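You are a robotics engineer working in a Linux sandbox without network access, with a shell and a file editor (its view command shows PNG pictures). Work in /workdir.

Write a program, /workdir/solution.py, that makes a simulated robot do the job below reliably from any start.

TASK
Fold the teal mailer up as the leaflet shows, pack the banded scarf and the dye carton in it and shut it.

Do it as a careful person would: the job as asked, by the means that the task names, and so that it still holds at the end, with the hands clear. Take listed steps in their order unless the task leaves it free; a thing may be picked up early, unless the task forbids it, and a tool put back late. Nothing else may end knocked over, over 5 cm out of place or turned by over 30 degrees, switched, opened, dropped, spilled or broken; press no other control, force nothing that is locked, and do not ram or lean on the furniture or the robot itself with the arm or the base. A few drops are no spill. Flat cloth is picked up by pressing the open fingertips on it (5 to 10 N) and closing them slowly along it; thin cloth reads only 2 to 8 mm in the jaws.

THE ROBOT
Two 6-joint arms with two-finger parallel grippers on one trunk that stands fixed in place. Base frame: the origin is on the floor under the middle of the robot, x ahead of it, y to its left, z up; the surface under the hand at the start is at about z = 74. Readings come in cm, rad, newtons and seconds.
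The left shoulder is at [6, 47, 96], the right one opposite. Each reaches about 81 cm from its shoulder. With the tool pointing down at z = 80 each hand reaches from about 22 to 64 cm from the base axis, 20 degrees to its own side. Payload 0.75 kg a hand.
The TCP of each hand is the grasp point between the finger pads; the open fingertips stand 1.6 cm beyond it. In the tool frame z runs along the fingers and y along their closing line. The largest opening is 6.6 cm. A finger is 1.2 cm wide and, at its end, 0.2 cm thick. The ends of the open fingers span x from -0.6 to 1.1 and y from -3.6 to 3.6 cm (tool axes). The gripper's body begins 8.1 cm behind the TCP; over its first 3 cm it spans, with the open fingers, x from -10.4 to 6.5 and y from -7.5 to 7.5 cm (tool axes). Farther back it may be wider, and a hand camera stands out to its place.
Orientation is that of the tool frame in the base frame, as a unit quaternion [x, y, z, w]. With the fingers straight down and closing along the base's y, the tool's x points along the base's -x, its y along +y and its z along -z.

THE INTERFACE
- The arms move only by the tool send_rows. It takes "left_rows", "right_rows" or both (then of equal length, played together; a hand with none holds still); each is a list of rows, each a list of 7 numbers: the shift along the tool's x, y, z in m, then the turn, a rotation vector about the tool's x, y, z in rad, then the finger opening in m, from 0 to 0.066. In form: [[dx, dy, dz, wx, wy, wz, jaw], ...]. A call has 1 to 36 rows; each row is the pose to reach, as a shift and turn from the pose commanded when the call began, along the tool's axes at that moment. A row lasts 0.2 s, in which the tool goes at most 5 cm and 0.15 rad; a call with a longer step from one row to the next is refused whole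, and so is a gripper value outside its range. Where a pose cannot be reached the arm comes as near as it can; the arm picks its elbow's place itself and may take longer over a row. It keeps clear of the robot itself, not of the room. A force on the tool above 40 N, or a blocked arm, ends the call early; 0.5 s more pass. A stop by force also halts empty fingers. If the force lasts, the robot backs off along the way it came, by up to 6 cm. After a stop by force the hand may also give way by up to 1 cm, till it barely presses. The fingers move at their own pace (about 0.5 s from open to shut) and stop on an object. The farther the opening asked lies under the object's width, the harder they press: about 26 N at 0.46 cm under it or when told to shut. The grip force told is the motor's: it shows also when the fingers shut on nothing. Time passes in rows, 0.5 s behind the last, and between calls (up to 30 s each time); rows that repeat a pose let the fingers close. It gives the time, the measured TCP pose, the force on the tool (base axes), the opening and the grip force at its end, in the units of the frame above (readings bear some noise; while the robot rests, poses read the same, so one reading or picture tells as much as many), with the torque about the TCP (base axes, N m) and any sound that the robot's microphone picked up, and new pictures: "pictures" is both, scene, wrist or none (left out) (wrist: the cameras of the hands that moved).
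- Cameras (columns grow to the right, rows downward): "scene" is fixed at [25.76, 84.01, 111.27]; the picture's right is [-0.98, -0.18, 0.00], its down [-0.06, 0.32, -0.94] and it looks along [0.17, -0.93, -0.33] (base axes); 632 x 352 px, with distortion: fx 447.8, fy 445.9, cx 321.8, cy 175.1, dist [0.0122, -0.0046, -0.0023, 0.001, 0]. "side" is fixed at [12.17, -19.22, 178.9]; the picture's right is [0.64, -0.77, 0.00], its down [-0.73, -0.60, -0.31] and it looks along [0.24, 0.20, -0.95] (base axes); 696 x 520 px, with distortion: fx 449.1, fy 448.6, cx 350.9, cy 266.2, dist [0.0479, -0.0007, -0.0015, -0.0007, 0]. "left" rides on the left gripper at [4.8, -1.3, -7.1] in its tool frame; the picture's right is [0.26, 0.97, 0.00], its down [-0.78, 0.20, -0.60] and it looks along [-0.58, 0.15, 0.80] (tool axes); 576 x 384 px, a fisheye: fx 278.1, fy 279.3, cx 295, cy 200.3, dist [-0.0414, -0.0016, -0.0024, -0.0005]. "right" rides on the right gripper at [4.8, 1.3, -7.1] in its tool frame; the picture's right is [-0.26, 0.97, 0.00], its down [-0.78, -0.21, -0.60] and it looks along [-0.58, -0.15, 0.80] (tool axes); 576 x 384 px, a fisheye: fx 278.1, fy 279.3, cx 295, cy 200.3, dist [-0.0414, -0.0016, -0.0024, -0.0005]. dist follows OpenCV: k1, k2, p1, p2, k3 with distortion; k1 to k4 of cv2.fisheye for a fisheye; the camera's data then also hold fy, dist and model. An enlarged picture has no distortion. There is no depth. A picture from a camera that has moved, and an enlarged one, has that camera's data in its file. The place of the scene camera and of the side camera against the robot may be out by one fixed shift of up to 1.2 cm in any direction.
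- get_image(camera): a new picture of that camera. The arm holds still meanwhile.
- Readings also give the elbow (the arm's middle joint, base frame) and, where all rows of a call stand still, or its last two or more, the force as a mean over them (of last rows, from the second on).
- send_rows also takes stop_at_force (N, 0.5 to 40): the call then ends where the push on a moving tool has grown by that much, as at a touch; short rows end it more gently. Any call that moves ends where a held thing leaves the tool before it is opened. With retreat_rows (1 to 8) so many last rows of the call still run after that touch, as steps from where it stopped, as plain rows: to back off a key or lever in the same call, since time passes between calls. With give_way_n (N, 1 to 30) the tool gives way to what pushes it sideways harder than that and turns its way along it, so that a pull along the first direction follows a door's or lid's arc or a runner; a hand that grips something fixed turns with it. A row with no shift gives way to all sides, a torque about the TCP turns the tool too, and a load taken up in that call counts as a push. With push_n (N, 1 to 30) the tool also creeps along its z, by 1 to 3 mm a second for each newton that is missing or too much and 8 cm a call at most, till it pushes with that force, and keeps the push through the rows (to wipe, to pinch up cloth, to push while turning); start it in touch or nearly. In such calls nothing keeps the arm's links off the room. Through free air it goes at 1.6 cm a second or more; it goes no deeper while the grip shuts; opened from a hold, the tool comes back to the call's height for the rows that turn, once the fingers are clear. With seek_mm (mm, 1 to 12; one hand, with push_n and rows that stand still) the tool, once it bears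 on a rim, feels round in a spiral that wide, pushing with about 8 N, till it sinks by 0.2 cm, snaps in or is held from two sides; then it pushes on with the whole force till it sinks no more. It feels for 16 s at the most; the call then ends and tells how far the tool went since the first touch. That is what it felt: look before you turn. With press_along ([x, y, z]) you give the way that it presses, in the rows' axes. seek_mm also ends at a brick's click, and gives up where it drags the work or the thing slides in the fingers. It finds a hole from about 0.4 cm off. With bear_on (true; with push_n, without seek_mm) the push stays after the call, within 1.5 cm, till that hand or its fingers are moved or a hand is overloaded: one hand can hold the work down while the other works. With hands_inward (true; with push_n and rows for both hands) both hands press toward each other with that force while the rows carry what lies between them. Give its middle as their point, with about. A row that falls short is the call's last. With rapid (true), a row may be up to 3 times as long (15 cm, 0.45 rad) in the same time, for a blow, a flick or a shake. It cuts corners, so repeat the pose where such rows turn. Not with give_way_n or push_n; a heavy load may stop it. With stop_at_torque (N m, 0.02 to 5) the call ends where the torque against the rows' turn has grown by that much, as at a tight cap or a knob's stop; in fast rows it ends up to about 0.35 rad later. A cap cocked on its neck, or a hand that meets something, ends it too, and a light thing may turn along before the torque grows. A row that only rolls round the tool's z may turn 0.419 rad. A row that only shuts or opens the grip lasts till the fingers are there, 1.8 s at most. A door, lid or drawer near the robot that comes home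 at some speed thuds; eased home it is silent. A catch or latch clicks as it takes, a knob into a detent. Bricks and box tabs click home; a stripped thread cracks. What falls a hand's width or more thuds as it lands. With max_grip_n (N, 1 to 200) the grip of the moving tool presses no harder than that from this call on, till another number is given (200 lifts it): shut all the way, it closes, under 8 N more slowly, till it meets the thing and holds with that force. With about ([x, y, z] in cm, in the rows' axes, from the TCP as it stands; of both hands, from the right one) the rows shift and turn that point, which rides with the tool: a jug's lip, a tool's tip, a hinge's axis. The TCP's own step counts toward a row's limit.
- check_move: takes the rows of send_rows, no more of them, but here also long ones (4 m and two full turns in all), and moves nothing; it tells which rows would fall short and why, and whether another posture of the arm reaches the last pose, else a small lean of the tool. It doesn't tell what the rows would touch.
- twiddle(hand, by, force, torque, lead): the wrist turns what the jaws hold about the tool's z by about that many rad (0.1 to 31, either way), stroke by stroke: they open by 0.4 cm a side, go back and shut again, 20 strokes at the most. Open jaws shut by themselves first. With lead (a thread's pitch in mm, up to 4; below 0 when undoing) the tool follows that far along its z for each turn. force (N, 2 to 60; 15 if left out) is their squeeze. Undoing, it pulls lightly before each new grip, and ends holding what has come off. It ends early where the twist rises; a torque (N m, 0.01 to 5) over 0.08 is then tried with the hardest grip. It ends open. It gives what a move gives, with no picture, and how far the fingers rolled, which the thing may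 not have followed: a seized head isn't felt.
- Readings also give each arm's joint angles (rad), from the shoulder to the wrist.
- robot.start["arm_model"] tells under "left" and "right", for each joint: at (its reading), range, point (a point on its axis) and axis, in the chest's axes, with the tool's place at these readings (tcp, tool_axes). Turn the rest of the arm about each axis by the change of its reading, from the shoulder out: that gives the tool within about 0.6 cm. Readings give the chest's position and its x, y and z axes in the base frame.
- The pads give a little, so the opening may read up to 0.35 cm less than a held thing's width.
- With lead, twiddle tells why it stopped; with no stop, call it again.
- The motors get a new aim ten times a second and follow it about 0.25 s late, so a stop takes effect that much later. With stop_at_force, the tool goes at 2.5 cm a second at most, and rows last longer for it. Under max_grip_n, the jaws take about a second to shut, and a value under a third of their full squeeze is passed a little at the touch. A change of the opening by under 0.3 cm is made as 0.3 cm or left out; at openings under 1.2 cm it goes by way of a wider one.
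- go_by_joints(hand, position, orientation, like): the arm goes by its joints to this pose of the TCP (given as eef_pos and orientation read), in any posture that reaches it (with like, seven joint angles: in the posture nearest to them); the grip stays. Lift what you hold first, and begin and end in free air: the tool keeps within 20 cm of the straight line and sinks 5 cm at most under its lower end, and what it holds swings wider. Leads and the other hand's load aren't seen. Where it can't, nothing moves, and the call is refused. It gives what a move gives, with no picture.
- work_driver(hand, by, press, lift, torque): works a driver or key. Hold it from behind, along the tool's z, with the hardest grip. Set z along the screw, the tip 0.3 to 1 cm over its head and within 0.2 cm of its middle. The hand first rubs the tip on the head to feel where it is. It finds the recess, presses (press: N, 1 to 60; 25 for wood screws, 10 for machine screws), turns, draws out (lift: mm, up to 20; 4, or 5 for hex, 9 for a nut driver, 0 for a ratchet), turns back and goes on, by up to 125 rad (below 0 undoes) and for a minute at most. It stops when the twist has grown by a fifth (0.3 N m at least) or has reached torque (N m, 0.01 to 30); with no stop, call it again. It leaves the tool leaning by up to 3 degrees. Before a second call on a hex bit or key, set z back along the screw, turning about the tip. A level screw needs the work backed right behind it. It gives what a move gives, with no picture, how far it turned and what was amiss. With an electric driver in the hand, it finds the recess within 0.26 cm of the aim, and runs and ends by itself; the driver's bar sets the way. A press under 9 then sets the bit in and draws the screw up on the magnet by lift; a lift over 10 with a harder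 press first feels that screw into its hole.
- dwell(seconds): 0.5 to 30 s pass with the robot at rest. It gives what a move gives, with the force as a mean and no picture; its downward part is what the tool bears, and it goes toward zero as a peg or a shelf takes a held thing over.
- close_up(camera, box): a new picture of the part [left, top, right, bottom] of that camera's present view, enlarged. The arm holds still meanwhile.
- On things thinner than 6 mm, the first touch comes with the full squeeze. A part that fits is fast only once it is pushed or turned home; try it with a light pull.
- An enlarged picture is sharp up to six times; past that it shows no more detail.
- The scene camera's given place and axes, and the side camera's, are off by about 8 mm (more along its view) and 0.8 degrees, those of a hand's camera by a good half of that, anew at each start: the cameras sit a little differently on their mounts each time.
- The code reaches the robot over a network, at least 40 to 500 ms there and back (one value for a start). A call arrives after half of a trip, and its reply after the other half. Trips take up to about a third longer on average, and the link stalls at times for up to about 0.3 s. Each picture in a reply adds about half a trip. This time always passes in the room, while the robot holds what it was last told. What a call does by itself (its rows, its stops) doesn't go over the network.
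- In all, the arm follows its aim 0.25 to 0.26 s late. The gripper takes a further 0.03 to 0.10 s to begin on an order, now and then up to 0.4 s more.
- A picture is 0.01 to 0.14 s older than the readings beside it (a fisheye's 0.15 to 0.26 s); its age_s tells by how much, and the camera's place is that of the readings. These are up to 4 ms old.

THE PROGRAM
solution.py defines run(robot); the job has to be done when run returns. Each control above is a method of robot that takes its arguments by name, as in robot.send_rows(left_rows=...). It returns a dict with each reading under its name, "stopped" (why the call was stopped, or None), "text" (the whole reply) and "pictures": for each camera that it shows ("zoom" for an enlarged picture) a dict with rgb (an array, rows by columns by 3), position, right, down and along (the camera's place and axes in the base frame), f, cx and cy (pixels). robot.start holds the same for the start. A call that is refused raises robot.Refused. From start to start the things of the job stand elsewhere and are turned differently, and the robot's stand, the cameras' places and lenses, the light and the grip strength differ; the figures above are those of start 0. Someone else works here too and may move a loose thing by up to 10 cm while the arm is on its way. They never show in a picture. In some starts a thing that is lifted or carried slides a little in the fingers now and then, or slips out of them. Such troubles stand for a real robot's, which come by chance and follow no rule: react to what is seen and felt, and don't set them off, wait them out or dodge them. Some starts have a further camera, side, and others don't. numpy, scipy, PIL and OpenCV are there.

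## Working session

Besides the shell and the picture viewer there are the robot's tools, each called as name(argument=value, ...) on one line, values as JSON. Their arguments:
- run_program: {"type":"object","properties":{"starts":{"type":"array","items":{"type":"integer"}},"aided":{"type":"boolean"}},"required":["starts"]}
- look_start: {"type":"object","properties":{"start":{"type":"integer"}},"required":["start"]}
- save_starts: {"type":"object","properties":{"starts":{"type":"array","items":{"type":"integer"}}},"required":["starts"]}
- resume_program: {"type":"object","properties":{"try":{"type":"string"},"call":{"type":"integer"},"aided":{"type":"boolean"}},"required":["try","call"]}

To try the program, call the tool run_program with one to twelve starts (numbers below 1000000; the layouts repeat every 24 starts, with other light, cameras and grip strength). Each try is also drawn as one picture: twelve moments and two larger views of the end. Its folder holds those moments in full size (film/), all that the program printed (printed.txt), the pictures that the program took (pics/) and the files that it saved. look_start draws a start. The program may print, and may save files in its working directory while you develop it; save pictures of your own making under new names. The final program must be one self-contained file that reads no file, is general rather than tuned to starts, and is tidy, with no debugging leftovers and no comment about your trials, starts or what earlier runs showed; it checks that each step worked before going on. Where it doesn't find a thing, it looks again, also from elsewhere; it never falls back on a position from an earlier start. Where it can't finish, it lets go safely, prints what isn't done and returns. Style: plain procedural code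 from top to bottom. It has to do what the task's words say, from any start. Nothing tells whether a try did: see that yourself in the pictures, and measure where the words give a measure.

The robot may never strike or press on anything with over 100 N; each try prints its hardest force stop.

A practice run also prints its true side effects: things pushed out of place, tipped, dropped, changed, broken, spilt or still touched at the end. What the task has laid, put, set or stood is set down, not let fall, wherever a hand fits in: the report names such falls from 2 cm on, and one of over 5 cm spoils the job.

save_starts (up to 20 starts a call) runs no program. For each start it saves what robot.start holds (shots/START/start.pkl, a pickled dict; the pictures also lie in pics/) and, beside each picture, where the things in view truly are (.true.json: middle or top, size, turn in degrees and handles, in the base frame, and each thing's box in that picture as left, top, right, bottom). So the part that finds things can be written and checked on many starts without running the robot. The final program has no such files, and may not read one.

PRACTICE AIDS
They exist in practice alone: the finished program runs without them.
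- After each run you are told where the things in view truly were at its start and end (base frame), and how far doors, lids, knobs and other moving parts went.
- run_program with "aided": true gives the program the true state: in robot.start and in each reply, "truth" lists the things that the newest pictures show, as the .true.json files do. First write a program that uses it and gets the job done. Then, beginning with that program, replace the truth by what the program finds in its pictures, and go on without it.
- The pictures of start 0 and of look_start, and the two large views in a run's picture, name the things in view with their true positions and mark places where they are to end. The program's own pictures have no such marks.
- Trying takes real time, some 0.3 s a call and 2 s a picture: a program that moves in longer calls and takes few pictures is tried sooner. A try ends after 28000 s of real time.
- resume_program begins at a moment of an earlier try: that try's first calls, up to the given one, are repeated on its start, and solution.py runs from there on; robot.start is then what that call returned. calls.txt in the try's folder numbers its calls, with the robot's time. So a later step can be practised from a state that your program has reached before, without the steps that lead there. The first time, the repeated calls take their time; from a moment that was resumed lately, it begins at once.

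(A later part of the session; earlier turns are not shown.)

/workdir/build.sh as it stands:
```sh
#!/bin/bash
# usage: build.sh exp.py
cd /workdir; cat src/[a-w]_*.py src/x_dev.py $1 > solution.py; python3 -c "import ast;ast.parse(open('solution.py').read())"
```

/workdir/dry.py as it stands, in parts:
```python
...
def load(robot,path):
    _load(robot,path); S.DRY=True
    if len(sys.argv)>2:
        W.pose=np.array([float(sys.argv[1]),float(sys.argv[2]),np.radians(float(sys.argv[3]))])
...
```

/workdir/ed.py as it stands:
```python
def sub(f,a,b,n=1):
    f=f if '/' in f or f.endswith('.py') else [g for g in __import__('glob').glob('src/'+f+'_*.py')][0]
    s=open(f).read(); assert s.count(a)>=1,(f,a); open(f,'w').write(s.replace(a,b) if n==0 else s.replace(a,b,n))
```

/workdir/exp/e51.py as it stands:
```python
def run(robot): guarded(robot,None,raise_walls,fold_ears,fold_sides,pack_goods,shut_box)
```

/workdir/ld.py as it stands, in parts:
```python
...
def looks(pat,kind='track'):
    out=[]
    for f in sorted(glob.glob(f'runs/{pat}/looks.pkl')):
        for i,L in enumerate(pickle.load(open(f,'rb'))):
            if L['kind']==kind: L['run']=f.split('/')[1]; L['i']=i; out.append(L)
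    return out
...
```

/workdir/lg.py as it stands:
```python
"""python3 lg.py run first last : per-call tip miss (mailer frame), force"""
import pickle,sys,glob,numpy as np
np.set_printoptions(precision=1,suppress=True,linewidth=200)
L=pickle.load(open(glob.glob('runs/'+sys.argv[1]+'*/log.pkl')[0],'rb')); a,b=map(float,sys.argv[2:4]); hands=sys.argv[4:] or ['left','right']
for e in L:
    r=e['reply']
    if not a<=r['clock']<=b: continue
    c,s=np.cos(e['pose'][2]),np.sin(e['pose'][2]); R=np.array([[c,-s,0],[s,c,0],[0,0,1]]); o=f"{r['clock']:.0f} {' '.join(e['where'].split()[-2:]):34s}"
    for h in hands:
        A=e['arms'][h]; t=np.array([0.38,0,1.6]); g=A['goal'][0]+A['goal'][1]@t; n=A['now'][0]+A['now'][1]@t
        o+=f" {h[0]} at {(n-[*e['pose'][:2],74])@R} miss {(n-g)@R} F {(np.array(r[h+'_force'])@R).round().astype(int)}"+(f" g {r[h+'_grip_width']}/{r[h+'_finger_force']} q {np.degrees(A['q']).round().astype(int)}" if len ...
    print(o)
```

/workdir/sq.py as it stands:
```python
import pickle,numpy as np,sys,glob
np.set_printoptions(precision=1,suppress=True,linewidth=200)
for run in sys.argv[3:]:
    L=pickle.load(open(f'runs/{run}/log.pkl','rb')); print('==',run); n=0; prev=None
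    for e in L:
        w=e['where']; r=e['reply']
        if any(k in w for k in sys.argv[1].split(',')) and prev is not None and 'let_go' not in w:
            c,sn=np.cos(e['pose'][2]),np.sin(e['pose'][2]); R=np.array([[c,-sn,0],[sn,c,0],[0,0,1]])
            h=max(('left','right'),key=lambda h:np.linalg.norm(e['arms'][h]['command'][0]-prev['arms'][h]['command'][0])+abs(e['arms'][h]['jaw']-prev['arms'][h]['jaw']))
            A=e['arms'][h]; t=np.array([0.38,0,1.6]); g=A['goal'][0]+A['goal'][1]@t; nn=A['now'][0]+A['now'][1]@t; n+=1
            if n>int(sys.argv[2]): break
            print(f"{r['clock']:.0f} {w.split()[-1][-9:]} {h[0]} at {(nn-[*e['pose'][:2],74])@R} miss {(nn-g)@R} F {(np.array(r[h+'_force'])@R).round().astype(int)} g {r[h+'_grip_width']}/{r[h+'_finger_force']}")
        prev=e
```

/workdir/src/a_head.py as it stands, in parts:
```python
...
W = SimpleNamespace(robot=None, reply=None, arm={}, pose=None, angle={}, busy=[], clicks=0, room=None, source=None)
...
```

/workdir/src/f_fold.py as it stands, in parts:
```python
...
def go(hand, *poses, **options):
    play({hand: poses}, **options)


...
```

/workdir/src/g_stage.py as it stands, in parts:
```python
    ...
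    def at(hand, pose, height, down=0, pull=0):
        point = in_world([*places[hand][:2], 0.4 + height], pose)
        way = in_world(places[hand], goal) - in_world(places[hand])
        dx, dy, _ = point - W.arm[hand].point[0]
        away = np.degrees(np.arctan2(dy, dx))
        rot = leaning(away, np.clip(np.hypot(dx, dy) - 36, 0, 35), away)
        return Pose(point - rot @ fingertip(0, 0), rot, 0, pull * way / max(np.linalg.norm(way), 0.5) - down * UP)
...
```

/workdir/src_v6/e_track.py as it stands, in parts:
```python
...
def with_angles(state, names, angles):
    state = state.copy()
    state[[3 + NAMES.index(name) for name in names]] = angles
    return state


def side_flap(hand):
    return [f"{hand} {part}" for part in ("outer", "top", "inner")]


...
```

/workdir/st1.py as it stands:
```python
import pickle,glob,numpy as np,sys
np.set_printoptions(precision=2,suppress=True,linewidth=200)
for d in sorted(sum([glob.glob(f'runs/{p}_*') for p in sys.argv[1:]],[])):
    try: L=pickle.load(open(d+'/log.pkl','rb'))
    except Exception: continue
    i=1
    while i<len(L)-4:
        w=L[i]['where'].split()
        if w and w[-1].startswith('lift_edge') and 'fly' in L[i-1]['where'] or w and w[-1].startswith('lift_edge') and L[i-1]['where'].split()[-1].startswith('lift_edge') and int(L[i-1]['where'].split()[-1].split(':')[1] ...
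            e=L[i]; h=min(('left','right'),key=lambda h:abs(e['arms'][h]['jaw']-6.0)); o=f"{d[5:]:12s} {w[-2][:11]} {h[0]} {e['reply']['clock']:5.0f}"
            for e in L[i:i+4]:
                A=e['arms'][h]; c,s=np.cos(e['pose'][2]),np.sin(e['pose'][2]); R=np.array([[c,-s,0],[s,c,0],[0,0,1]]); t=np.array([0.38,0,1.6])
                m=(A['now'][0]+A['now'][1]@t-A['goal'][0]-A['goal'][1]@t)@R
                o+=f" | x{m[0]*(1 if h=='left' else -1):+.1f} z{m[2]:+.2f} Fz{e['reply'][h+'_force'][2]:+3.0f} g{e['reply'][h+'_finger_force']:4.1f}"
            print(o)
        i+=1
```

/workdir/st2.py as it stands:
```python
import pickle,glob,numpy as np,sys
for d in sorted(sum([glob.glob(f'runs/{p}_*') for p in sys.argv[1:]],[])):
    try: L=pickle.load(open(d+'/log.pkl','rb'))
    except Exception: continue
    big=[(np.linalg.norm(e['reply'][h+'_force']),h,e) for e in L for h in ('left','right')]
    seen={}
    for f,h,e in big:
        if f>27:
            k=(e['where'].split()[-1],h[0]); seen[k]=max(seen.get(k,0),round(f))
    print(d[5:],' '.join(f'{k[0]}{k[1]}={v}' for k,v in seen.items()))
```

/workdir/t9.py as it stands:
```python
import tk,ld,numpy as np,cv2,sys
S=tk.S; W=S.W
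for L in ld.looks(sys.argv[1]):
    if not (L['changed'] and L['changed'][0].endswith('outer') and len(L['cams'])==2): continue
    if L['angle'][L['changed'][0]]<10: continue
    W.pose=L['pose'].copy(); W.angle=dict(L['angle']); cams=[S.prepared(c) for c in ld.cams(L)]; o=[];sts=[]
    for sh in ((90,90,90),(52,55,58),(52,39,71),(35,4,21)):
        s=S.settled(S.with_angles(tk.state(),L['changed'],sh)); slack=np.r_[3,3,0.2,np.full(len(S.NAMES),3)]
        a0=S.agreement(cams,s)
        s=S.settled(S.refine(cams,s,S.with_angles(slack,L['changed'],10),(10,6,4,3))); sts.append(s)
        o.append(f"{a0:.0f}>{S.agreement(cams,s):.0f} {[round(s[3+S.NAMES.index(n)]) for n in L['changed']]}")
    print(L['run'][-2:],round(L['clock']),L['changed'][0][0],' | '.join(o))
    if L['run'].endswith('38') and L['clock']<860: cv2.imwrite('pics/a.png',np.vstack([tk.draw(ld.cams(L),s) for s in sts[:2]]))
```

View /workdir/pics/a.png

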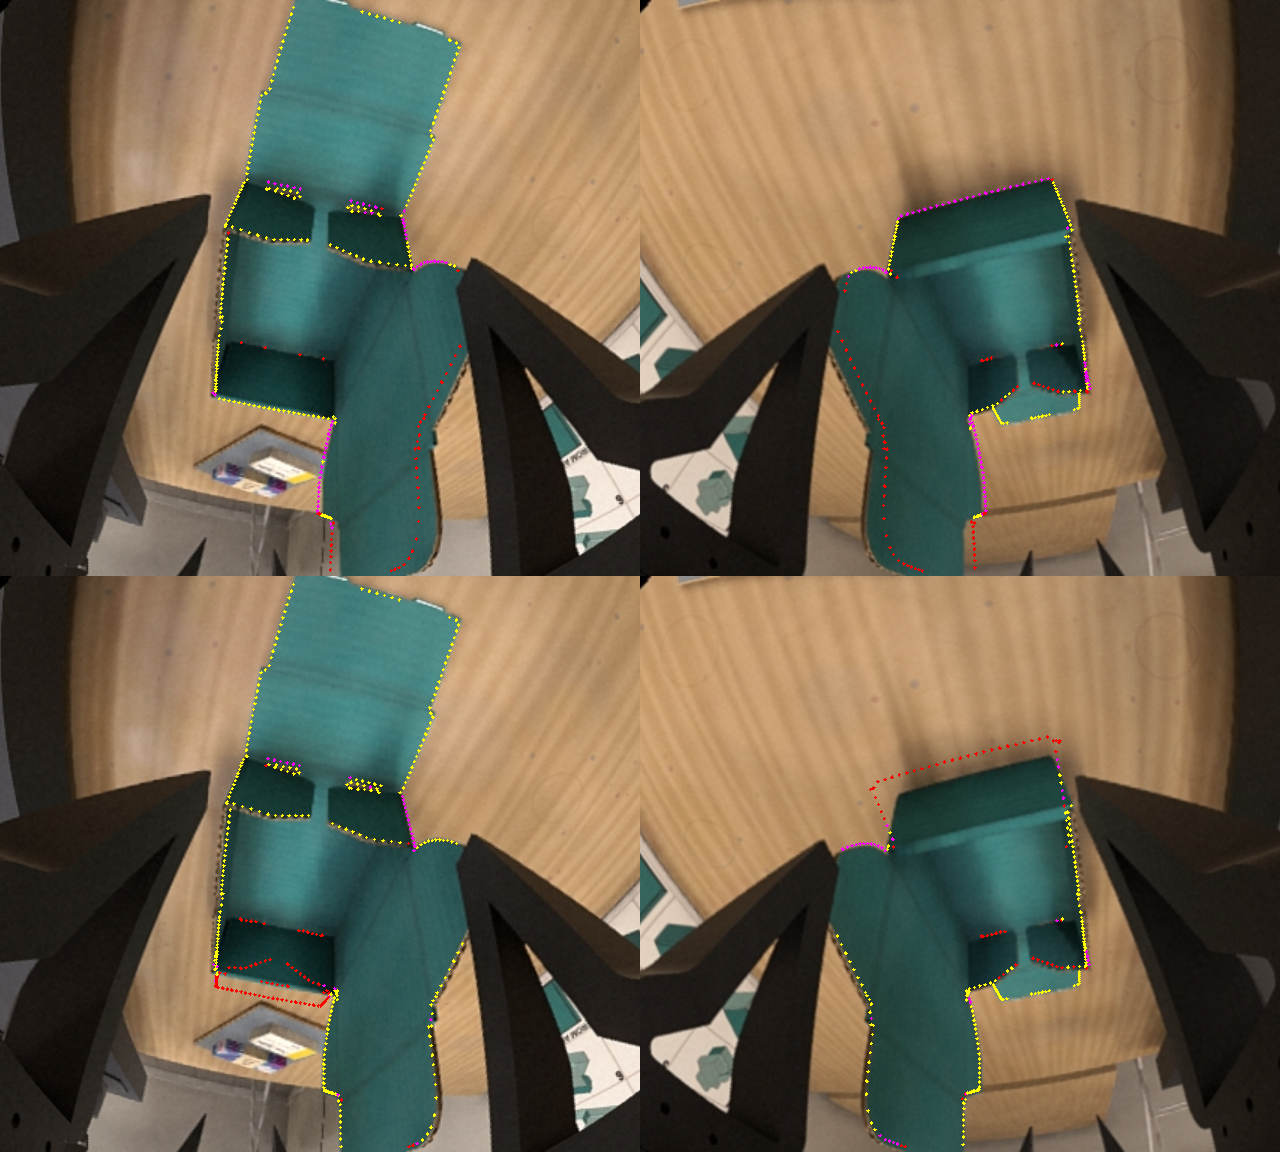

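```bash
cd /workdir; python3 - <<'E'
from ed import sub
sub('e','''            state = with_angles(state, side_flap(hand) + [hand + " front ear", hand + " back ear", "front", "back"], 90)
''','''            state = with_angles(state, side_flap(hand) + [hand + " front ear", hand + " back ear"], 90)
            state = with_angles(state, ["front", "back"], np.clip([angle["front"], angle["back"]], 85, 92))
''')
sub('e','holds its ears and the walls square','holds its ears square and the walls near upright')
E
python3 t9.py '07[37]_*' | cut -c1-130
```

```text
25 782 r 2633>2755 [90, 90, 90] | 2854>3239 [52, 52, 56] | 2859>3245 [50, 39, 72] | 2554>2990 [46, 7, 23]
25 830 r 2506>2688 [90, 90, 90] | 3034>3183 [52, 55, 58] | 3032>3186 [50, 41, 75] | 2850>3092 [41, 5, 22]
25 879 r 2500>2717 [90, 90, 90] | 2944>3189 [52, 55, 58] | 2938>3191 [50, 41, 74] | 2739>3101 [44, 5, 22]
25 927 r 2506>2699 [90, 90, 90] | 3025>3198 [51, 56, 58] | 3020>3203 [49, 41, 75] | 2823>3066 [39, 5, 21]
26 646 r 2662>2995 [90, 90, 90] | 2249>2793 [52, 55, 58] | 2221>2890 [63, 39, 71] | 1956>2567 [38, 5, 21]
26 796 l 2215>2327 [90, 90, 90] | 2036>2141 [52, 55, 58] | 2014>2144 [53, 40, 72] | 1747>1824 [32, 4, 21]
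28 747 r 2514>2923 [90, 90, 90] | 2219>2763 [52, 55, 58] | 2207>2763 [52, 40, 72] | 1911>2469 [34, 4, 21]
28 895 l 2273>2295 [90, 90, 90] | 2061>2119 [52, 56, 59] | 2028>2222 [63, 40, 72] | 1761>1753 [32, 4, 21]
30 720 r 2423>2846 [90, 90, 90] | 2088>2653 [52, 55, 58] | 2066>2756 [62, 38, 70] | 1809>2339 [33, 4, 21]
30 880 l 2197>2236 [90, 90, 90] | 2000>2046 [52, 54, 57] | 1988>2029 [52, 38, 70] | 1729>1760 [34, 4, 21]
31 742 r 2538>2944 [90, 90, 90] | 2076>2858 [63, 53, 56] | 2067>2851 [63, 38, 70] | 1794>2491 [35, 4, 21]
31 906 l 2242>2344 [90, 90, 90] | 2027>2140 [53, 56, 59] | 2000>2248 [62, 38, 70] | 1731>1796 [33, 4, 21]
34 705 r 2626>3129 [90, 90, 90] | 2289>2934 [53, 55, 58] | 2274>3030 [63, 37, 69] | 1990>2572 [32, 4, 21]
34 1052 l 2405>2529 [90, 90, 90] | 2197>2322 [53, 57, 59] | 2183>2314 [52, 42, 74] | 1905>1986 [33, 4, 21]
35 738 r 2638>2828 [90, 90, 90] | 2755>3306 [54, 51, 56] | 2755>3306 [52, 39, 70] | 2408>3003 [41, 4, 21]
35 790 r 2756>2875 [90, 90, 90] | 2706>3160 [55, 58, 60] | 2705>3156 [55, 38, 70] | 2464>2965 [38, 4, 21]
35 836 r 2630>2812 [90, 90, 90] | 3040>3216 [53, 59, 61] | 3035>3220 [53, 40, 72] | 2807>3063 [40, 4, 21]
35 907 r 2571>2760 [90, 90, 90] | 2894>3175 [55, 58, 61] | 2894>3184 [52, 38, 70] | 2693>3025 [39, 4, 21]
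36 762 r 2749>2915 [90, 90, 90] | 2555>2710 [52, 55, 58] | 2528>2809 [64, 35, 67] | 2236>2423 [35, 5, 22]
36 921 l 2219>2335 [90, 90, 90] | 2025>2143 [52, 57, 60] | 2013>2121 [52, 38, 70] | 1711>1805 [33, 4, 21]
37 682 r 2808>2942 [90, 90, 90] | 2600>2744 [52, 55, 58] | 2571>2842 [63, 37, 69] | 2311>2409 [32, 4, 21]
37 844 l 2078>2316 [90, 90, 90] | 1908>2157 [53, 56, 59] | 1891>2155 [53, 40, 71] | 1600>1845 [33, 4, 21]
38 850 r 2981>3011 [90, 90, 90] | 2785>2825 [52, 54, 57] | 2771>2807 [53, 38, 70] | 2498>2498 [32, 4, 21]
38 913 r 2899>3003 [90, 90, 90] | 2737>2823 [53, 55, 58] | 2719>2790 [52, 37, 69] | 2445>2480 [32, 4, 21]
38 976 r 2790>2917 [90, 90, 90] | 2643>2769 [52, 57, 60] | 2627>2770 [52, 42, 74] | 2331>2464 [33, 4, 21]
38 1040 r 2736>2920 [90, 90, 90] | 2586>2751 [52, 57, 59] | 2571>2757 [53, 41, 73] | 2288>2449 [34, 4, 21]
39 819 r 2848>3035 [90, 90, 90] | 2667>2834 [52, 52, 55] | 2647>2944 [63, 36, 68] | 2373>2520 [33, 4, 21]
39 998 l 2329>2387 [90, 90, 90] | 2114>2208 [52, 54, 57] | 2104>2196 [52, 39, 71] | 1820>1908 [35, 4, 21]
40 987 r 2611>2793 [90, 90, 90] | 2410>2587 [51, 53, 56] | 2399>2576 [52, 38, 70] | 2146>2306 [33, 4, 21]
40 1177 l 2138>2214 [90, 90, 90] | 1951>2041 [52, 56, 59] | 1936>2041 [53, 41, 73] | 1665>1697 [32, 4, 21]
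41 843 r 2705>2884 [90, 90, 90] | 2520>2717 [53, 55, 58] | 2502>2725 [55, 40, 71] | 2221>2362 [32, 3, 21]
41 1004 l 2225>2290 [90, 90, 90] | 2037>2117 [53, 56, 58] | 2026>2119 [54, 41, 73] | 1739>1792 [33, 4, 21]
42 700 r 2556>2856 [90, 90, 90] | 2278>2681 [52, 55, 58] | 2265>2683 [53, 40, 72] | 1964>2360 [33, 4, 21]
42 859 l 2190>2292 [90, 90, 90] | 1989>2130 [53, 51, 54] | 1978>2089 [51, 36, 68] | 1699>1814 [32, 4, 21]
44 718 r 2880>2993 [90, 90, 90] | 2676>2801 [53, 55, 58] | 2667>2773 [52, 37, 69] | 2384>2508 [34, 4, 21]
44 876 l 2267>2365 [90, 90, 90] | 2073>2193 [52, 55, 58] | 2048>2259 [63, 37, 69] | 1778>1850 [33, 4, 21]
45 837 r 2806>2914 [90, 90, 90] | 2612>2812 [62, 52, 55] | 2602>2799 [62, 35, 67] | 2319>2365 [30, 3, 21]
45 977 l 2145>2340 [90, 90, 90] | 1958>2156 [52, 56, 59] | 1943>2153 [52, 41, 73] | 1663>1796 [32, 4, 21]
46 963 r 2639>2919 [90, 90, 90] | 2436>2718 [52, 58, 61] | 2417>2822 [64, 40, 72] | 2133>2366 [31, 4, 21]
46 1143 l 2255>2447 [90, 90, 90] | 2053>2256 [53, 56, 59] | 2025>2349 [63, 38, 70] | 1747>1913 [32, 4, 21]
47 839 r 2401>2765 [90, 90, 90] | 2203>2609 [55, 54, 57] | 2177>2676 [65, 36, 68] | 1924>2267 [33, 4, 21]
47 1002 l 2110>2139 [90, 90, 90] | 1946>1988 [52, 55, 58] | 1933>1983 [52, 40, 72] | 1692>1683 [32, 4, 21]
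```

```bash
cd /workdir; python3 sq.py "squeeze_side,press_side" 9 077_start40; python3 lg.py 077_start46 56 70 | cut -c1-200; python3 st2.py 077 | cut -c1-200 | head -60
```

```text
== 077_start40
952 side:1093 r at [ 7.7 -0.6  2.7] miss [0.1 0.2 0.2] F [17 -9  8] g 3.61/2.5
956 side:1095 r at [ 8.6 -0.6  2.5] miss [-0.4  0.2  0.4] F [-15   9  -3] g 1.6/21.4
958 side:1096 r at [ 8.7 -0.6  2.7] miss [-0.1  0.2  0.2] F [-18  11  -6] g 1.44/8.3
960 side:1097 r at [ 8.9 -0.7  2.7] miss [-0.1  0.1  0.2] F [-11   6  -4] g 1.08/10.3
963 side:1098 r at [ 9.  -0.7  1. ] miss [-0.   0.1  0.1] F [ 0 -1 16] g 0.92/10.5
964 side:1099 r at [ 9.4 -0.8  0.4] miss [ 0.4 -0.  -1.1] F [-11   5   5] g 2.41/0.1
1135 side:1093 l at [-7.7 -0.6  2.7] miss [-0.1  0.2  0.1] F [-9 -5  4] g 3.8/2.1
1139 side:1095 l at [-9.  -0.7  2.3] miss [-0.   0.1  0.2] F [ 3  2 -7] g 0.85/16.9
1141 side:1096 l at [-8.8 -0.7  2.5] miss [0.  0.1 0. ] F [ 1  1 -6] g 1.35/0.1
60 drag_blank:1315 fly:297            l at [-21.2   3.9   2.5] miss [-0.1  0.   0.1] F [2 1 6] r at [19.5 -4.3  2.4] miss [-0.  -0.2 -0. ] F [-2  3  3]
61 stage:1346 drag_blank:1316         l at [-21.2   3.9   0.9] miss [-0.1  0.1 -0. ] F [ 2 -1  4] r at [19.6 -4.4  0.6] miss [ 0.1 -0.3 -0.3] F [ 4 -5  4]
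63 stage:1346 drag_blank:1317         l at [-21.2   4.    0.3] miss [-0.1  0.1 -0.1] F [ 1  2 18] r at [19.3 -4.2  0.6] miss [-0.2 -0.1  0.2] F [ 3 -4 18]
66 stage:1346 drag_blank:1318         l at [-19.2   5.6   0.3] miss [-5.8 -3.1 -0.1] F [4 4 2] r at [20.1 -6.5  0.7] miss [-1.1  7.6  0.3] F [  6 -11   2]
67 back_off:1546 attempt:1539         l at [-19.3   5.6   0.3] miss [-0.1  0.   0. ] F [1 2 1] r at [20.1 -6.4  0.7] miss [-0.   0.1  0.1] F [ 5 -9  2]
69 back_off:1548 attempt:1539         l at [-19.4   5.3   4.1] miss [-0.2 -0.3 -0.2] F [ 0  0 -8] r at [20.1 -6.3  0.8] miss [-0.1  0.1  0.1] F [ 4 -8  2]
077_start36 fly:297r=29 lift_edge:880r=27 lift_edge:881r=27 hold:837r=28 pictures:514r=29 crease_front_wall:937l=27 crease_back_wall:957r=28 crease_back_wall:958r=28 wait:822r=28 crease_back_wall:961r
077_start37 hold:837r=28 fly:297r=29 pictures:514r=29 fold_ear:980r=28 fold_ear:981r=28 wait:822r=28 fold_ear:983r=28 press_side:1108r=27 lift_edge:880l=34
077_start38 drag_blank:1318l=28 fly:297l=27 pictures:514l=28 press_side:1108r=29
077_start39 hold:837r=27 fly:297r=28 pictures:514r=28 fold_ear:981r=28 pictures:514l=27 fold_ear:980l=27
077_start40 hold:837r=40 fly:297r=33 pictures:514r=33 lift_edge:879r=28 lift_edge:880r=32 lift_edge:881r=28 raise_wall:918r=27 raise_wall:919r=28 crease_front_wall:937l=27 crease_back_wall:958l=28 hol
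077_start41 pictures:514r=27 crease_front_wall:937l=28 fly:297r=28 crease_back_wall:957r=27 crease_back_wall:958l=27 crease_back_wall:961r=27 fly:297l=29 pictures:514l=28 fold_ear:980l=29 fold_ear:981
077_start42 drag_blank:1318l=31 pictures:514l=28 fly:297l=28 straighten_walls:998l=27 straighten_walls:999l=28 straighten_walls:1000l=27 straighten_walls:1005l=28 straighten_walls:1006l=29
077_start43 
077_start44 raise_wall:916r=28 raise_wall:915r=28 crease_back_wall:958l=27 hold:837l=28 fly:297l=28 fold_ear:980l=27 pictures:514l=28 squeeze_side:1098r=29
077_start45 pictures:514r=28 fly:297r=27 hold:837l=28 fly:297l=29 pictures:514l=28 fold_ear:980l=28 fold_ear:981l=28 fold_ear:983l=28 straighten_walls:998l=27 straighten_walls:999l=27 straighten_walls
077_start46 fly:297r=27 pictures:514r=30 crease_back_wall:958l=27 wait:822l=28 fold_ear:983l=28 hold:837l=28 fly:297l=28 pictures:514l=28 fold_ear:980l=29 fold_ear:981l=28 straighten_walls:1006l=28
077_start47 fly:297r=28 wait:822r=28 hold:837l=27 fly:297l=28 pictures:514l=27 fold_ear:981l=27 fold_ear:983l=28 straighten_walls:1000l=28 straighten_walls:1005l=27 straighten_walls:1006l=28 roll_side
```

```bash
cd /workdir; python3 - <<'E'
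import pickle,glob,numpy as np
for d in sorted(glob.glob('runs/077_*')):
    L=pickle.load(open(d+'/looks.pkl','rb'))
    T=[l for l in L if l['kind']=='track']
    out=[]
    for a,b in zip(T,T[1:]):
        if a['changed'] and 'held' not in a['where'] and not a['where'].startswith(('pack','shut')):
            n=''.join(w[0] for w in a['changed'][0].split())
            out.append(f"{n}:{b['angle']['back']:.0f}/{b['angle']['front']:.0f}")
    print(d[5:], ' '.join(out))
E
python3 st1.py 077 | cut -c1-200 | head -50; grep -h "put_thing\|pack/find" runs/077_*/log.txt | cut -c1-140 | head -44
```

```text
077_start36 b:48/0 f:45/45 f:45/86 b:84/86 b:88/72 lbe:82/71 lfe:82/78 rbe:81/78 rfe:81/79 b:91/88 ro:91/88 ro:90/90 lo:90/90 lo:90/90
077_start37 b:47/0 f:45/44 f:44/87 b:86/85 lbe:78/85 lfe:77/79 rbe:78/79 rfe:77/79 b:91/88 ro:89/88 ro:90/90 lo:90/90 lo:90/90
077_start38 b:46/1 f:44/43 f:44/86 b:81/86 b:88/82 lbe:80/80 lfe:79/78 rbe:79/77 rfe:79/78 b:91/87 ro:89/87 ro:87/91 ro:87/92 ro:87/93
077_start39 b:48/-0 f:45/43 f:45/87 b:86/86 lbe:78/87 lfe:78/78 rbe:77/78 rfe:77/78 b:89/88 ro:87/88 ro:90/90 lo:90/90 lo:90/90
077_start40 b:47/-0 f:46/2 f:45/49 f:44/87 b:78/87 b:88/76 lbe:79/76 lfe:79/77 rbe:80/77 rfe:80/79 b:93/88 ro:91/88 ro:90/90 lo:90/90 lo:90/90
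077_start41 b:47/-0 f:44/48 f:44/87 b:86/87 lbe:76/87 lfe:76/78 rbe:76/78 rfe:76/79 b:89/88 ro:87/88 ro:90/90 lo:90/90 lo:90/90
077_start42 b:46/1 f:43/44 f:43/85 b:85/85 lbe:77/85 lfe:77/77 rbe:75/77 rfe:75/78 b:87/87 ro:85/86 ro:90/90 lo:90/90 lo:90/90
077_start43 
077_start44 b:48/0 f:44/43 f:44/87 b:86/86 lbe:78/86 lfe:77/78 rbe:78/78 rfe:78/79 b:90/87 ro:89/88 ro:90/90 lo:90/90 lo:90/90
077_start45 b:47/0 f:45/42 f:45/86 b:84/86 b:89/76 lbe:79/75 lfe:78/78 rbe:78/78 rfe:78/78 b:91/87 ro:89/87 ro:90/90 lo:90/90 lo:90/90
077_start46 b:47/-1 f:45/47 f:44/87 b:77/87 b:87/79 lbe:79/78 lfe:79/78 rbe:78/78 rfe:78/79 b:90/88 ro:89/88 ro:90/90 lo:90/90 lo:90/90
077_start47 b:46/2 f:45/45 f:44/85 b:87/85 lbe:78/85 lfe:77/77 rbe:76/77 rfe:76/77 b:89/86 ro:88/87 ro:90/90 lo:90/90 lo:90/90
077_start36  loosen_ear: l   113 | x-0.3 z-0.28 Fz +3 g 0.1 | x-0.1 z+0.07 Fz +9 g 5.2 | x-0.1 z-0.76 Fz -6 g 5.2 | x-0.5 z-0.78 Fz -3 g 3.6
077_start36  loosen_ear: l   182 | x+0.0 z+0.00 Fz +3 g 0.1 | x-0.1 z-0.04 Fz+10 g 5.0 | x-0.1 z-0.44 Fz -8 g 6.0 | x-0.3 z-0.25 Fz -3 g 3.6
077_start36  loosen_side r   651 | x-0.2 z-0.24 Fz +4 g 0.1 | x-0.2 z+0.19 Fz+15 g 7.2 | x-0.2 z-0.27 Fz -7 g 5.5 | x-0.3 z-0.08 Fz +2 g 1.6
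077_start36  loosen_side l   809 | x+0.0 z-0.11 Fz +5 g 0.1 | x-0.5 z+0.22 Fz+25 g 9.6 | x-0.1 z-0.31 Fz -8 g 5.6 | x-0.3 z-0.39 Fz -3 g 5.0
077_start37  loosen_ear: l    97 | x-0.1 z-0.20 Fz +4 g 0.1 | x+0.0 z-0.05 Fz+12 g 6.3 | x-0.1 z-0.55 Fz -8 g 4.8 | x-0.3 z-0.51 Fz -5 g 2.9
077_start37  loosen_ear: l   166 | x+0.2 z+0.03 Fz +4 g 0.0 | x+0.1 z-0.01 Fz +6 g 4.2 | x+0.0 z-0.30 Fz -7 g 4.2 | x-0.0 z-0.14 Fz -5 g 1.7
077_start37  loosen_side r   573 | x-0.0 z-0.04 Fz +4 g 0.0 | x-0.1 z+0.13 Fz+16 g 7.2 | x-0.2 z-0.49 Fz -7 g 5.1 | x-0.6 z-0.38 Fz +1 g 2.1
077_start37  loosen_side l   730 | x+0.0 z-0.02 Fz +4 g 0.1 | x-0.5 z+0.06 Fz+24 g 9.9 | x-0.1 z-0.31 Fz -8 g 6.0 | x-0.0 z-0.46 Fz -5 g 0.5
077_start38  loosen_ear: l   129 | x-0.2 z-0.05 Fz +4 g 0.1 | x-0.1 z-0.16 Fz +8 g 5.5 | x-0.1 z-0.44 Fz -6 g 5.0 | x-0.3 z-0.53 Fz -4 g 2.6
077_start38  loosen_ear: l   202 | x+0.2 z-0.01 Fz +3 g 0.1 | x+0.1 z-0.16 Fz +3 g 3.8 | x+0.1 z-0.24 Fz -8 g 3.1 | x-0.1 z-0.35 Fz -4 g 2.4
077_start38  loosen_side r   701 | x+0.0 z-0.16 Fz +4 g 0.0 | x-0.1 z-0.05 Fz+13 g 7.2 | x-0.1 z-0.36 Fz -7 g 6.8 | x-0.6 z-0.41 Fz +1 g 2.3
077_start39  loosen_ear: l   160 | x-0.1 z-0.24 Fz +3 g 0.0 | x+0.0 z+0.05 Fz+12 g 5.9 | x-0.0 z-0.29 Fz -6 g 3.6 | x-0.4 z-0.61 Fz -4 g 3.2
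077_start39  loosen_ear: l   240 | x+0.1 z+0.00 Fz +4 g 0.0 | x+0.1 z-0.00 Fz+10 g 6.2 | x+0.1 z-0.42 Fz -8 g 5.0 | x-0.1 z-0.24 Fz -3 g 3.7
077_start39  loosen_side r   697 | x+0.0 z+0.08 Fz +4 g 0.0 | x-0.2 z+0.23 Fz+13 g 6.5 | x-0.3 z-0.39 Fz -8 g 5.8 | x-0.4 z-0.28 Fz +1 g 1.4
077_start39  loosen_side l   873 | x+0.0 z+0.01 Fz +5 g 0.2 | x-0.3 z+0.14 Fz+18 g 6.2 | x-0.1 z-0.34 Fz -8 g 6.3 | x-0.2 z-0.44 Fz -3 g 1.3
077_start40  loosen_ear: l   149 | x+0.1 z+0.01 Fz +5 g 0.1 | x+0.1 z+0.01 Fz +7 g 4.7 | x+0.1 z-0.45 Fz -7 g 4.0 | x-0.0 z-0.34 Fz -5 g 1.7
077_start40  loosen_ear: l   232 | x+0.1 z+0.07 Fz +5 g 0.1 | x+0.1 z-0.07 Fz+11 g 3.8 | x+0.1 z-0.10 Fz -9 g 3.6 | x+0.2 z-0.04 Fz -8 g 0.0
077_start40  loosen_ear: l   247 | x-0.1 z-0.05 Fz +4 g 0.1 | x+0.4 z-0.03 Fz +6 g 3.8 | x+0.7 z+0.12 Fz -8 g 0.1 | x-0.1 z-0.07 Fz +6 g 0.1
077_start40  loosen_ear: l   259 | x-0.1 z+0.07 Fz +5 g 0.1 | x+0.3 z-0.02 Fz +6 g 0.8 | x+0.6 z+0.11 Fz-10 g 0.5 | x-0.1 z-0.17 Fz +5 g 0.0
077_start40  loosen_ear: l   270 | x-0.1 z-0.11 Fz +4 g 0.1 | x-0.2 z-0.07 Fz+18 g 6.9 | x+0.7 z+0.12 Fz -9 g 0.9 | x-0.1 z-0.14 Fz +5 g 0.0
077_start40  loosen_side r   832 | x-0.3 z-0.58 Fz +4 g 0.0 | x-0.1 z-0.09 Fz +9 g 6.8 | x-0.1 z-0.69 Fz -7 g 6.7 | x-0.5 z-0.35 Fz +4 g 2.7
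077_start40  loosen_side l  1043 | x-0.1 z-0.03 Fz +6 g 0.1 | x-0.6 z+0.05 Fz+23 g 9.7 | x-0.0 z-0.24 Fz -9 g 4.9 | x-0.4 z-0.35 Fz -4 g 1.3
077_start41  loosen_ear: l   222 | x-0.0 z-0.06 Fz +4 g 0.0 | x+0.1 z-0.17 Fz+10 g 5.2 | x+0.0 z-0.51 Fz -7 g 4.1 | x-0.1 z-0.43 Fz -5 g 1.7
077_start41  loosen_ear: l   293 | x+0.1 z-0.09 Fz +5 g 0.1 | x+0.2 z-0.09 Fz +8 g 4.1 | x+0.2 z-0.22 Fz -8 g 3.2 | x+0.0 z-0.23 Fz -6 g 1.5
077_start41  loosen_side r   730 | x+0.0 z-0.13 Fz +4 g 0.1 | x-0.2 z+0.08 Fz+15 g 5.8 | x-0.2 z-0.33 Fz -8 g 6.6 | x-0.5 z-0.25 Fz +0 g 2.1
077_start41  loosen_side l   891 | x-0.1 z-0.09 Fz +4 g 0.1 | x-0.0 z-0.31 Fz +4 g 5.2 | x-0.0 z-0.40 Fz -8 g 6.0 | x-0.5 z-0.35 Fz +1 g 2.1
077_start42  loosen_ear: l   113 | x-0.1 z-0.15 Fz +4 g 0.0 | x-0.0 z-0.10 Fz+10 g 4.7 | x-0.1 z-0.51 Fz -7 g 4.7 | x-0.4 z-0.50 Fz -4 g 2.4
077_start42  loosen_ear: l   182 | x+0.1 z+0.00 Fz +4 g 0.0 | x+0.2 z-0.02 Fz +6 g 3.4 | x+0.2 z-0.25 Fz -8 g 4.8 | x-0.0 z-0.22 Fz -6 g 2.6
077_start42  loosen_side r   591 | x-0.1 z-0.21 Fz +4 g 0.0 | x-0.2 z+0.16 Fz+18 g 6.8 | x-0.1 z-0.30 Fz -7 g 5.1 | x-0.4 z-0.24 Fz +1 g 1.7
077_start42  loosen_side l   747 | x+0.1 z+0.04 Fz +4 g 0.1 | x-0.0 z+0.14 Fz+13 g 5.5 | x-0.1 z-0.19 Fz -9 g 5.2 | x-0.4 z-0.22 Fz +1 g 1.7
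077_start44  loosen_ear: l   113 | x-0.1 z-0.20 Fz +5 g 0.0 | x+0.1 z-0.07 Fz +6 g 4.8 | x+0.1 z-0.21 Fz -6 g 4.1 | x-0.2 z-0.47 Fz -4 g 2.7
077_start44  loosen_ear: l   182 | x+0.2 z-0.11 Fz +4 g 0.0 | x+0.3 z+0.02 Fz +8 g 3.7 | x+0.2 z-0.19 Fz -8 g 4.0 | x+0.1 z-0.12 Fz -6 g 1.1
077_start44  loosen_side r   609 | x-0.0 z-0.03 Fz +2 g 0.1 | x-0.2 z+0.12 Fz+14 g 7.1 | x-0.2 z-0.14 Fz -6 g 5.0 | x-0.4 z-0.11 Fz +3 g 1.5
077_start44  loosen_side l   766 | x-0.3 z-0.19 Fz +5 g 0.1 | x+0.1 z+0.05 Fz+15 g 6.6 | x-0.0 z-0.27 Fz -8 g 5.2 | x-0.5 z-0.35 Fz -3 g 1.0
077_start45  loosen_ear: l   143 | x-0.1 z+0.08 Fz +4 g 0.1 | x-0.0 z+0.03 Fz+11 g 5.4 | x-0.1 z-0.53 Fz -6 g 4.8 | x-0.3 z-0.42 Fz -5 g 2.9
077_start45  loosen_ear: l   217 | x+0.1 z-0.06 Fz +4 g 0.1 | x+0.1 z+0.05 Fz +7 g 4.7 | x+0.1 z-0.13 Fz -7 g 4.4 | x-0.1 z-0.14 Fz -5 g 2.1
077_start45  loosen_side r   709 | x-0.2 z-0.16 Fz +4 g 0.1 | x-0.0 z+0.00 Fz +8 g 5.8 | x+0.0 z-0.31 Fz -6 g 5.2 | x-0.4 z-0.34 Fz +2 g 1.5
077_start45  loosen_side l   857 | x+0.0 z-0.07 Fz +4 g 0.1 | x-0.2 z+0.06 Fz+13 g 6.5 | x-0.3 z-0.46 Fz -8 g 5.6 | x-0.1 z+0.00 Fz +4 g 2.5
077_start46  loosen_ear: l   203 | x+0.1 z-0.11 Fz +4 g 0.0 | x+0.0 z-0.18 Fz +8 g 4.3 | x+0.0 z-0.39 Fz -8 g 3.7 | x-0.0 z-0.18 Fz -4 g 2.0
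077_start46  loosen_ear: l   280 | x+0.1 z+0.05 Fz +6 g 0.0 | x+0.1 z-0.04 Fz +8 g 4.2 | x+0.1 z-0.28 Fz -9 g 4.3 | x+0.1 z-0.15 Fz -6 g 2.6
077_start46  loosen_side r   813 | x+0.0 z-0.27 Fz +3 g 0.1 | x-0.1 z+0.05 Fz +7 g 6.1 | x-0.1 z-0.33 Fz -8 g 6.8 | x-0.5 z-0.38 Fz +1 g 1.5
077_start46  loosen_side l  1017 | x-0.2 z-0.07 Fz +6 g 0.1 | x-0.2 z-0.12 Fz +8 g 5.3 | x-0.2 z-0.33 Fz -8 g 6.0 | x-0.3 z-0.54 Fz -4 g 1.6
077_start47  loosen_ear: l   184 | x-0.0 z-0.15 Fz +4 g 0.1 | x-0.1 z-0.05 Fz+11 g 5.2 | x-0.0 z-0.38 Fz -7 g 4.9 | x-0.3 z-0.45 Fz -4 g 3.2
077_start47  loosen_ear: l   256 | x-0.0 z-0.02 Fz +5 g 0.0 | x+0.0 z-0.05 Fz+10 g 4.5 | x+0.0 z-0.24 Fz -8 g 4.7 | x-0.2 z-0.26 Fz -5 g 2.6
077_start47  loosen_side r   698 | x-0.0 z+0.04 Fz +4 g 0.2 | x-0.2 z+0.11 Fz+12 g 6.1 | x-0.2 z-0.47 Fz -7 g 4.7 | x-0.2 z-0.18 Fz +2 g 1.6
077_start47  loosen_side l   888 | x+0.0 z-0.01 Fz +4 g 0.0 | x-0.2 z+0.23 Fz+17 g 6.6 | x-0.1 z-0.36 Fz-10 g 6.1 | x-0.4 z-0.52 Fz -4 g 1.7
[990] pack_goods/pack/put_thing banded scarf in mailer [ 0.4  -3.13  9.61] moved [-0.02  0.27  0.09] ERR  grip 5.37
[1013] pack_goods/pack/find_thing banded scarf in mailer [ 0.24 -0.41  2.17] moved [ 0.16 -0.16 -0.33] ERR  grip 6.56
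[1063] pack_goods/pack/put_thing dye carton in mailer [ 0.59 -3.02  9.45] moved [-0.01  0.18  0.06] ERR  grip 5.1
[1085] pack_goods/pack/find_thing dye carton in mailer [ 1.21 -0.62  2.98] moved [0.03 0.19 0.48] ERR  grip 6.39
[914] pack_goods/pack/put_thing banded scarf in mailer [ 0.6  -2.92  9.81] moved [-0.    0.06  0.17] ERR  grip 5.37
[939] pack_goods/pack/find_thing banded scarf in mailer [ 0.08 -0.55  2.36] moved [-0.2   0.02 -0.14] ERR  grip 6.57
[987] pack_goods/pack/put_thing dye carton in mailer [ 0.19 -3.06  9.74] moved [-0.02  0.39  0.21] ERR  grip 5.09
[1009] pack_goods/pack/find_thing dye carton in mailer [ 0.66 -0.74  4.13] moved [ 0.01 -1.56  1.63] ERR  grip 6.38
[1079] pack_goods/pack/put_thing banded scarf in mailer [ 0.44 -3.08  9.89] moved [-0.03  0.16  0.18] ERR  grip 5.38
[1106] pack_goods/pack/find_thing banded scarf in mailer [ 0.32 -0.5   2.29] moved [ 0.01 -0.19 -0.21] ERR  grip 6.57
[1166] pack_goods/pack/put_thing dye carton in mailer [ 0.65 -3.2   9.3 ] moved [-0.02  0.04 -0.14] ERR  grip 5.12
[1191] pack_goods/pack/find_thing dye carton in mailer [ 0.06 -0.76  3.9 ] moved [-0.01  1.33  1.4 ] ERR  grip 6.4
[1266] pack_goods/pack/put_thing banded scarf in mailer [ 0.57 -2.99  9.63] moved [-0.01  0.17  0.13] ERR  grip 5.38
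[1294] pack_goods/pack/find_thing banded scarf in mailer [-0.53 -0.61  2.18] moved [-0.1   0.16 -0.32] ERR  grip 6.57
[1355] pack_goods/pack/put_thing dye carton in mailer [ 0.3  -3.13  9.62] moved [ 0.    0.28 -0.01] ERR  grip 5.1
[1382] pack_goods/pack/find_thing dye carton in mailer [ 0.34 -0.75  3.93] moved [ 0.   -1.16  1.43] ERR  grip 6.4
[1088] pack_goods/pack/put_thing banded scarf in mailer [ 0.56 -3.    9.77] moved [-0.01  0.15  0.29] ERR  grip 5.36
[1113] pack_goods/pack/find_thing banded scarf in mailer [-0.37 -0.35  2.22] moved [-0.15  0.04 -0.28] ERR  grip 6.59
[1167] pack_goods/pack/put_thing dye carton in mailer [ 0.45 -3.13  9.87] moved [0.04 0.09 0.26] ERR  grip 5.08
[1190] pack_goods/pack/find_thing dye carton in mailer [ 0.1  -0.55  4.17] moved [-0.2   1.54  1.67] ERR  grip 6.41
[932] pack_goods/pack/put_thing banded scarf in mailer [ 0.87 -2.97  9.56] moved [ 0.04 -0.06  0.08] ERR  grip 5.38
[955] pack_goods/pack/find_thing banded scarf in mailer [-0.21 -0.48  2.27] moved [-0.22  0.03 -0.23] ERR  grip 6.57
[1005] pack_goods/pack/put_thing dye carton in mailer [ 0.57 -3.04  9.31] moved [-0.03  0.02  0.1 ] ERR  grip 5.1
[1027] pack_goods/pack/find_thing dye carton in mailer [ 0.28 -0.66  4.09] moved [-0.03 -1.52  1.59] ERR  grip 6.38
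[949] pack_goods/pack/put_thing banded scarf in mailer [ 0.4  -3.25  9.63] moved [-0.03  0.2   0.15] ERR  grip 5.38
[973] pack_goods/pack/find_thing banded scarf in mailer [-0.35 -0.34  2.18] moved [ 0.2  -0.17 -0.32] ERR  grip 6.58
[1026] pack_goods/pack/put_thing dye carton in mailer [ 0.51 -3.08  9.84] moved [-0.03  0.08  0.22] ERR  grip 5.1
[1048] pack_goods/pack/find_thing dye carton in mailer [-1.21 -0.49  2.75] moved [0.04 2.66 0.25] ERR  grip 6.4
[1028] pack_goods/pack/put_thing banded scarf in mailer [ 0.62 -3.1   9.79] moved [0.03 0.   0.13] ERR  grip 5.37
[1053] pack_goods/pack/find_thing banded scarf in mailer [ 0.32 -0.39  2.13] moved [ 0.4  -0.22 -0.37] ERR  grip 6.57
[1110] pack_goods/pack/put_thing dye carton in mailer [ 0.65 -2.87  9.61] moved [ 0.03 -0.04  0.09] ERR  grip 5.08
[1132] pack_goods/pack/find_thing dye carton in mailer [-0.46 -0.58  3.18] moved [-0.05  2.06  0.68] ERR  grip 6.38
[1226] pack_goods/pack/put_thing banded scarf in mailer [ 0.61 -3.08  9.81] moved [0.01 0.1  0.24] ERR  grip 5.38
[1252] pack_goods/pack/find_thing banded scarf in mailer [-0.1  -0.36  2.25] moved [ 0.17 -0.09 -0.25] ERR  grip 6.57
[1309] pack_goods/pack/put_thing dye carton in mailer [ 0.39 -3.04  9.8 ] moved [-0.    0.26  0.21] ERR  grip 5.08
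[1334] pack_goods/pack/find_thing dye carton in mailer [-0.95 -0.42  2.9 ] moved [0.11 2.61 0.4 ] ERR  grip 6.4
[1078] pack_goods/pack/put_thing banded scarf in mailer [ 0.45 -3.23  9.37] moved [-0.02  0.18  0.2 ] ERR  grip 5.4
[1102] pack_goods/pack/find_thing banded scarf in mailer [-0.06 -0.43  2.27] moved [-0.3  -0.   -0.23] ERR  grip 6.57
[1158] pack_goods/pack/put_thing dye carton in mailer [ 0.68 -3.03  9.61] moved [-0.01  0.09  0.11] ERR  grip 5.09
[1181] pack_goods/pack/find_thing dye carton in mailer [-0.63 -0.7   3.01] moved [-0.06  2.5   0.51] ERR  grip 6.38
```

```bash
cd /workdir; python3 - <<'E'
from ed import sub
sub('f','''        go(hand, at(0.9, 0, 5), speed=0.3, hold=2)
''','''        go(hand, at(0.9, 0, 5), at(0.9, 0, 5), at(0.9, 0, 5), at(1.3, 0), speed=0.3)
''')
sub('f','''    """Presses on the side wall's top, so that its tabs sink all the way into their slots."""
''','''    """Presses on the side wall's top, so that its tabs sink all the way into their slots."""
    W.angle.update(dict.fromkeys(side_flap(hand), 90))
''')
import pickle,glob,numpy as np
np.set_printoptions(precision=1,suppress=True,linewidth=200)
for d in sorted(glob.glob('runs/077_*')):
    L=pickle.load(open(d+'/log.pkl','rb')); o=[]
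    for a,b in zip(L,L[1:]):
        if b['where'].endswith('hold:837'):
            h=max(('left','right'),key=lambda h:abs(b['arms'][h]['force'][2])*(np.linalg.norm(b['arms'][h]['force']-a['arms'][h]['force'])>0 or np.linalg.norm(b['arms'][h]['command'][0]-a['arms'][h]['command'][0])>0))
            f0,f1=(np.linalg.norm(e['reply'][h+'_force']) for e in (a,b))
            o.append(f'{f0:.0f}>{f1:.0f}')
            if f1>32: print(d,b['where'],b['reply']['clock'],b['pose'],np.degrees(b['arms'][h]['q']),a['reply'][h+'_force'],b['reply'][h+'_force'],b['arms'][h]['force'])
    print(d[-2:],' '.join(o))
E
```

```text
36 17>22 16>25 20>25 19>22 23>27 21>27 19>28 25>23 16>24 24>26 26>26 25>28 15>22 12>22
37 17>24 22>23 20>25 19>25 18>26 20>26 17>28 19>25 17>25 22>25 20>26 13>21 12>19
38 14>22 25>25 21>23 23>23 24>22 22>25 25>23 21>25 19>24 21>23 23>26 21>26
39 17>25 15>23 18>23 22>25 17>26 19>27 21>26 18>26 23>27 22>24 23>25 13>21 13>21
runs/077_start40 raise_walls:1588 lift_wall:1570 loosen_ear:894 hold:837 136.5 [37.  20.9 -1.6] [57.4 66.5 45.9 17.6 28.5 45.6] [1.4, -0.2, 16.1] [19.2, 29.0, 20.6] [ 0.   0.  -9.9]
40 16>40 18>26 22>18 18>28 19>23 18>21 12>23 18>20 12>25 29>30 21>26 25>25 12>22 17>19
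41 18>21 20>21 19>25 16>24 14>23 16>26 17>23 20>23 18>26 18>25 20>24 13>21 14>24
42 21>24 22>22 17>23 17>23 23>22 18>24 12>19 15>22 21>25 25>27 21>26 14>21 16>22
43 
44 18>24 15>25 16>26 17>24 18>25 20>24 18>24 23>26 22>28 23>26 19>26 11>18 13>24
45 17>21 20>22 16>26 20>21 21>23 17>25 20>25 20>24 24>23 26>25 25>27 24>28 14>21 14>22
46 17>21 14>25 16>24 13>23 20>22 17>24 24>21 16>24 19>26 25>25 20>28 22>25 11>21 13>22
47 17>23 17>26 19>24 12>25 21>24 17>25 17>25 19>22 20>24 21>27 23>27 14>18 13>19
```

```bash
cd /workdir; python3 - <<'E'
from ed import sub
sub('f','np.arange(0, 10, 3)','np.arange(0, 13, 3)')
E
./build.sh exp/e51.py; cp -r src src_v7; timeout 500 python3 smoke.py 0 2>&1 | tail -5; python3 -m pyflakes solution.py 2>&1 | head
```

```text
[23] pack/put_thing banded scarf in mailer [0.71 3.63 9.71] moved [ 6.73  0.27 -0.  ] ERR  grip 5.2
[30] pack (36.5,5.8,-87) 
[30] pack/find_thing banded scarf in mailer [ 0.75 -0.42  2.07] moved [-0.14  0.04 -0.43] ERR  grip 6.6

[30]
python3.13: No module named pyflakes
```

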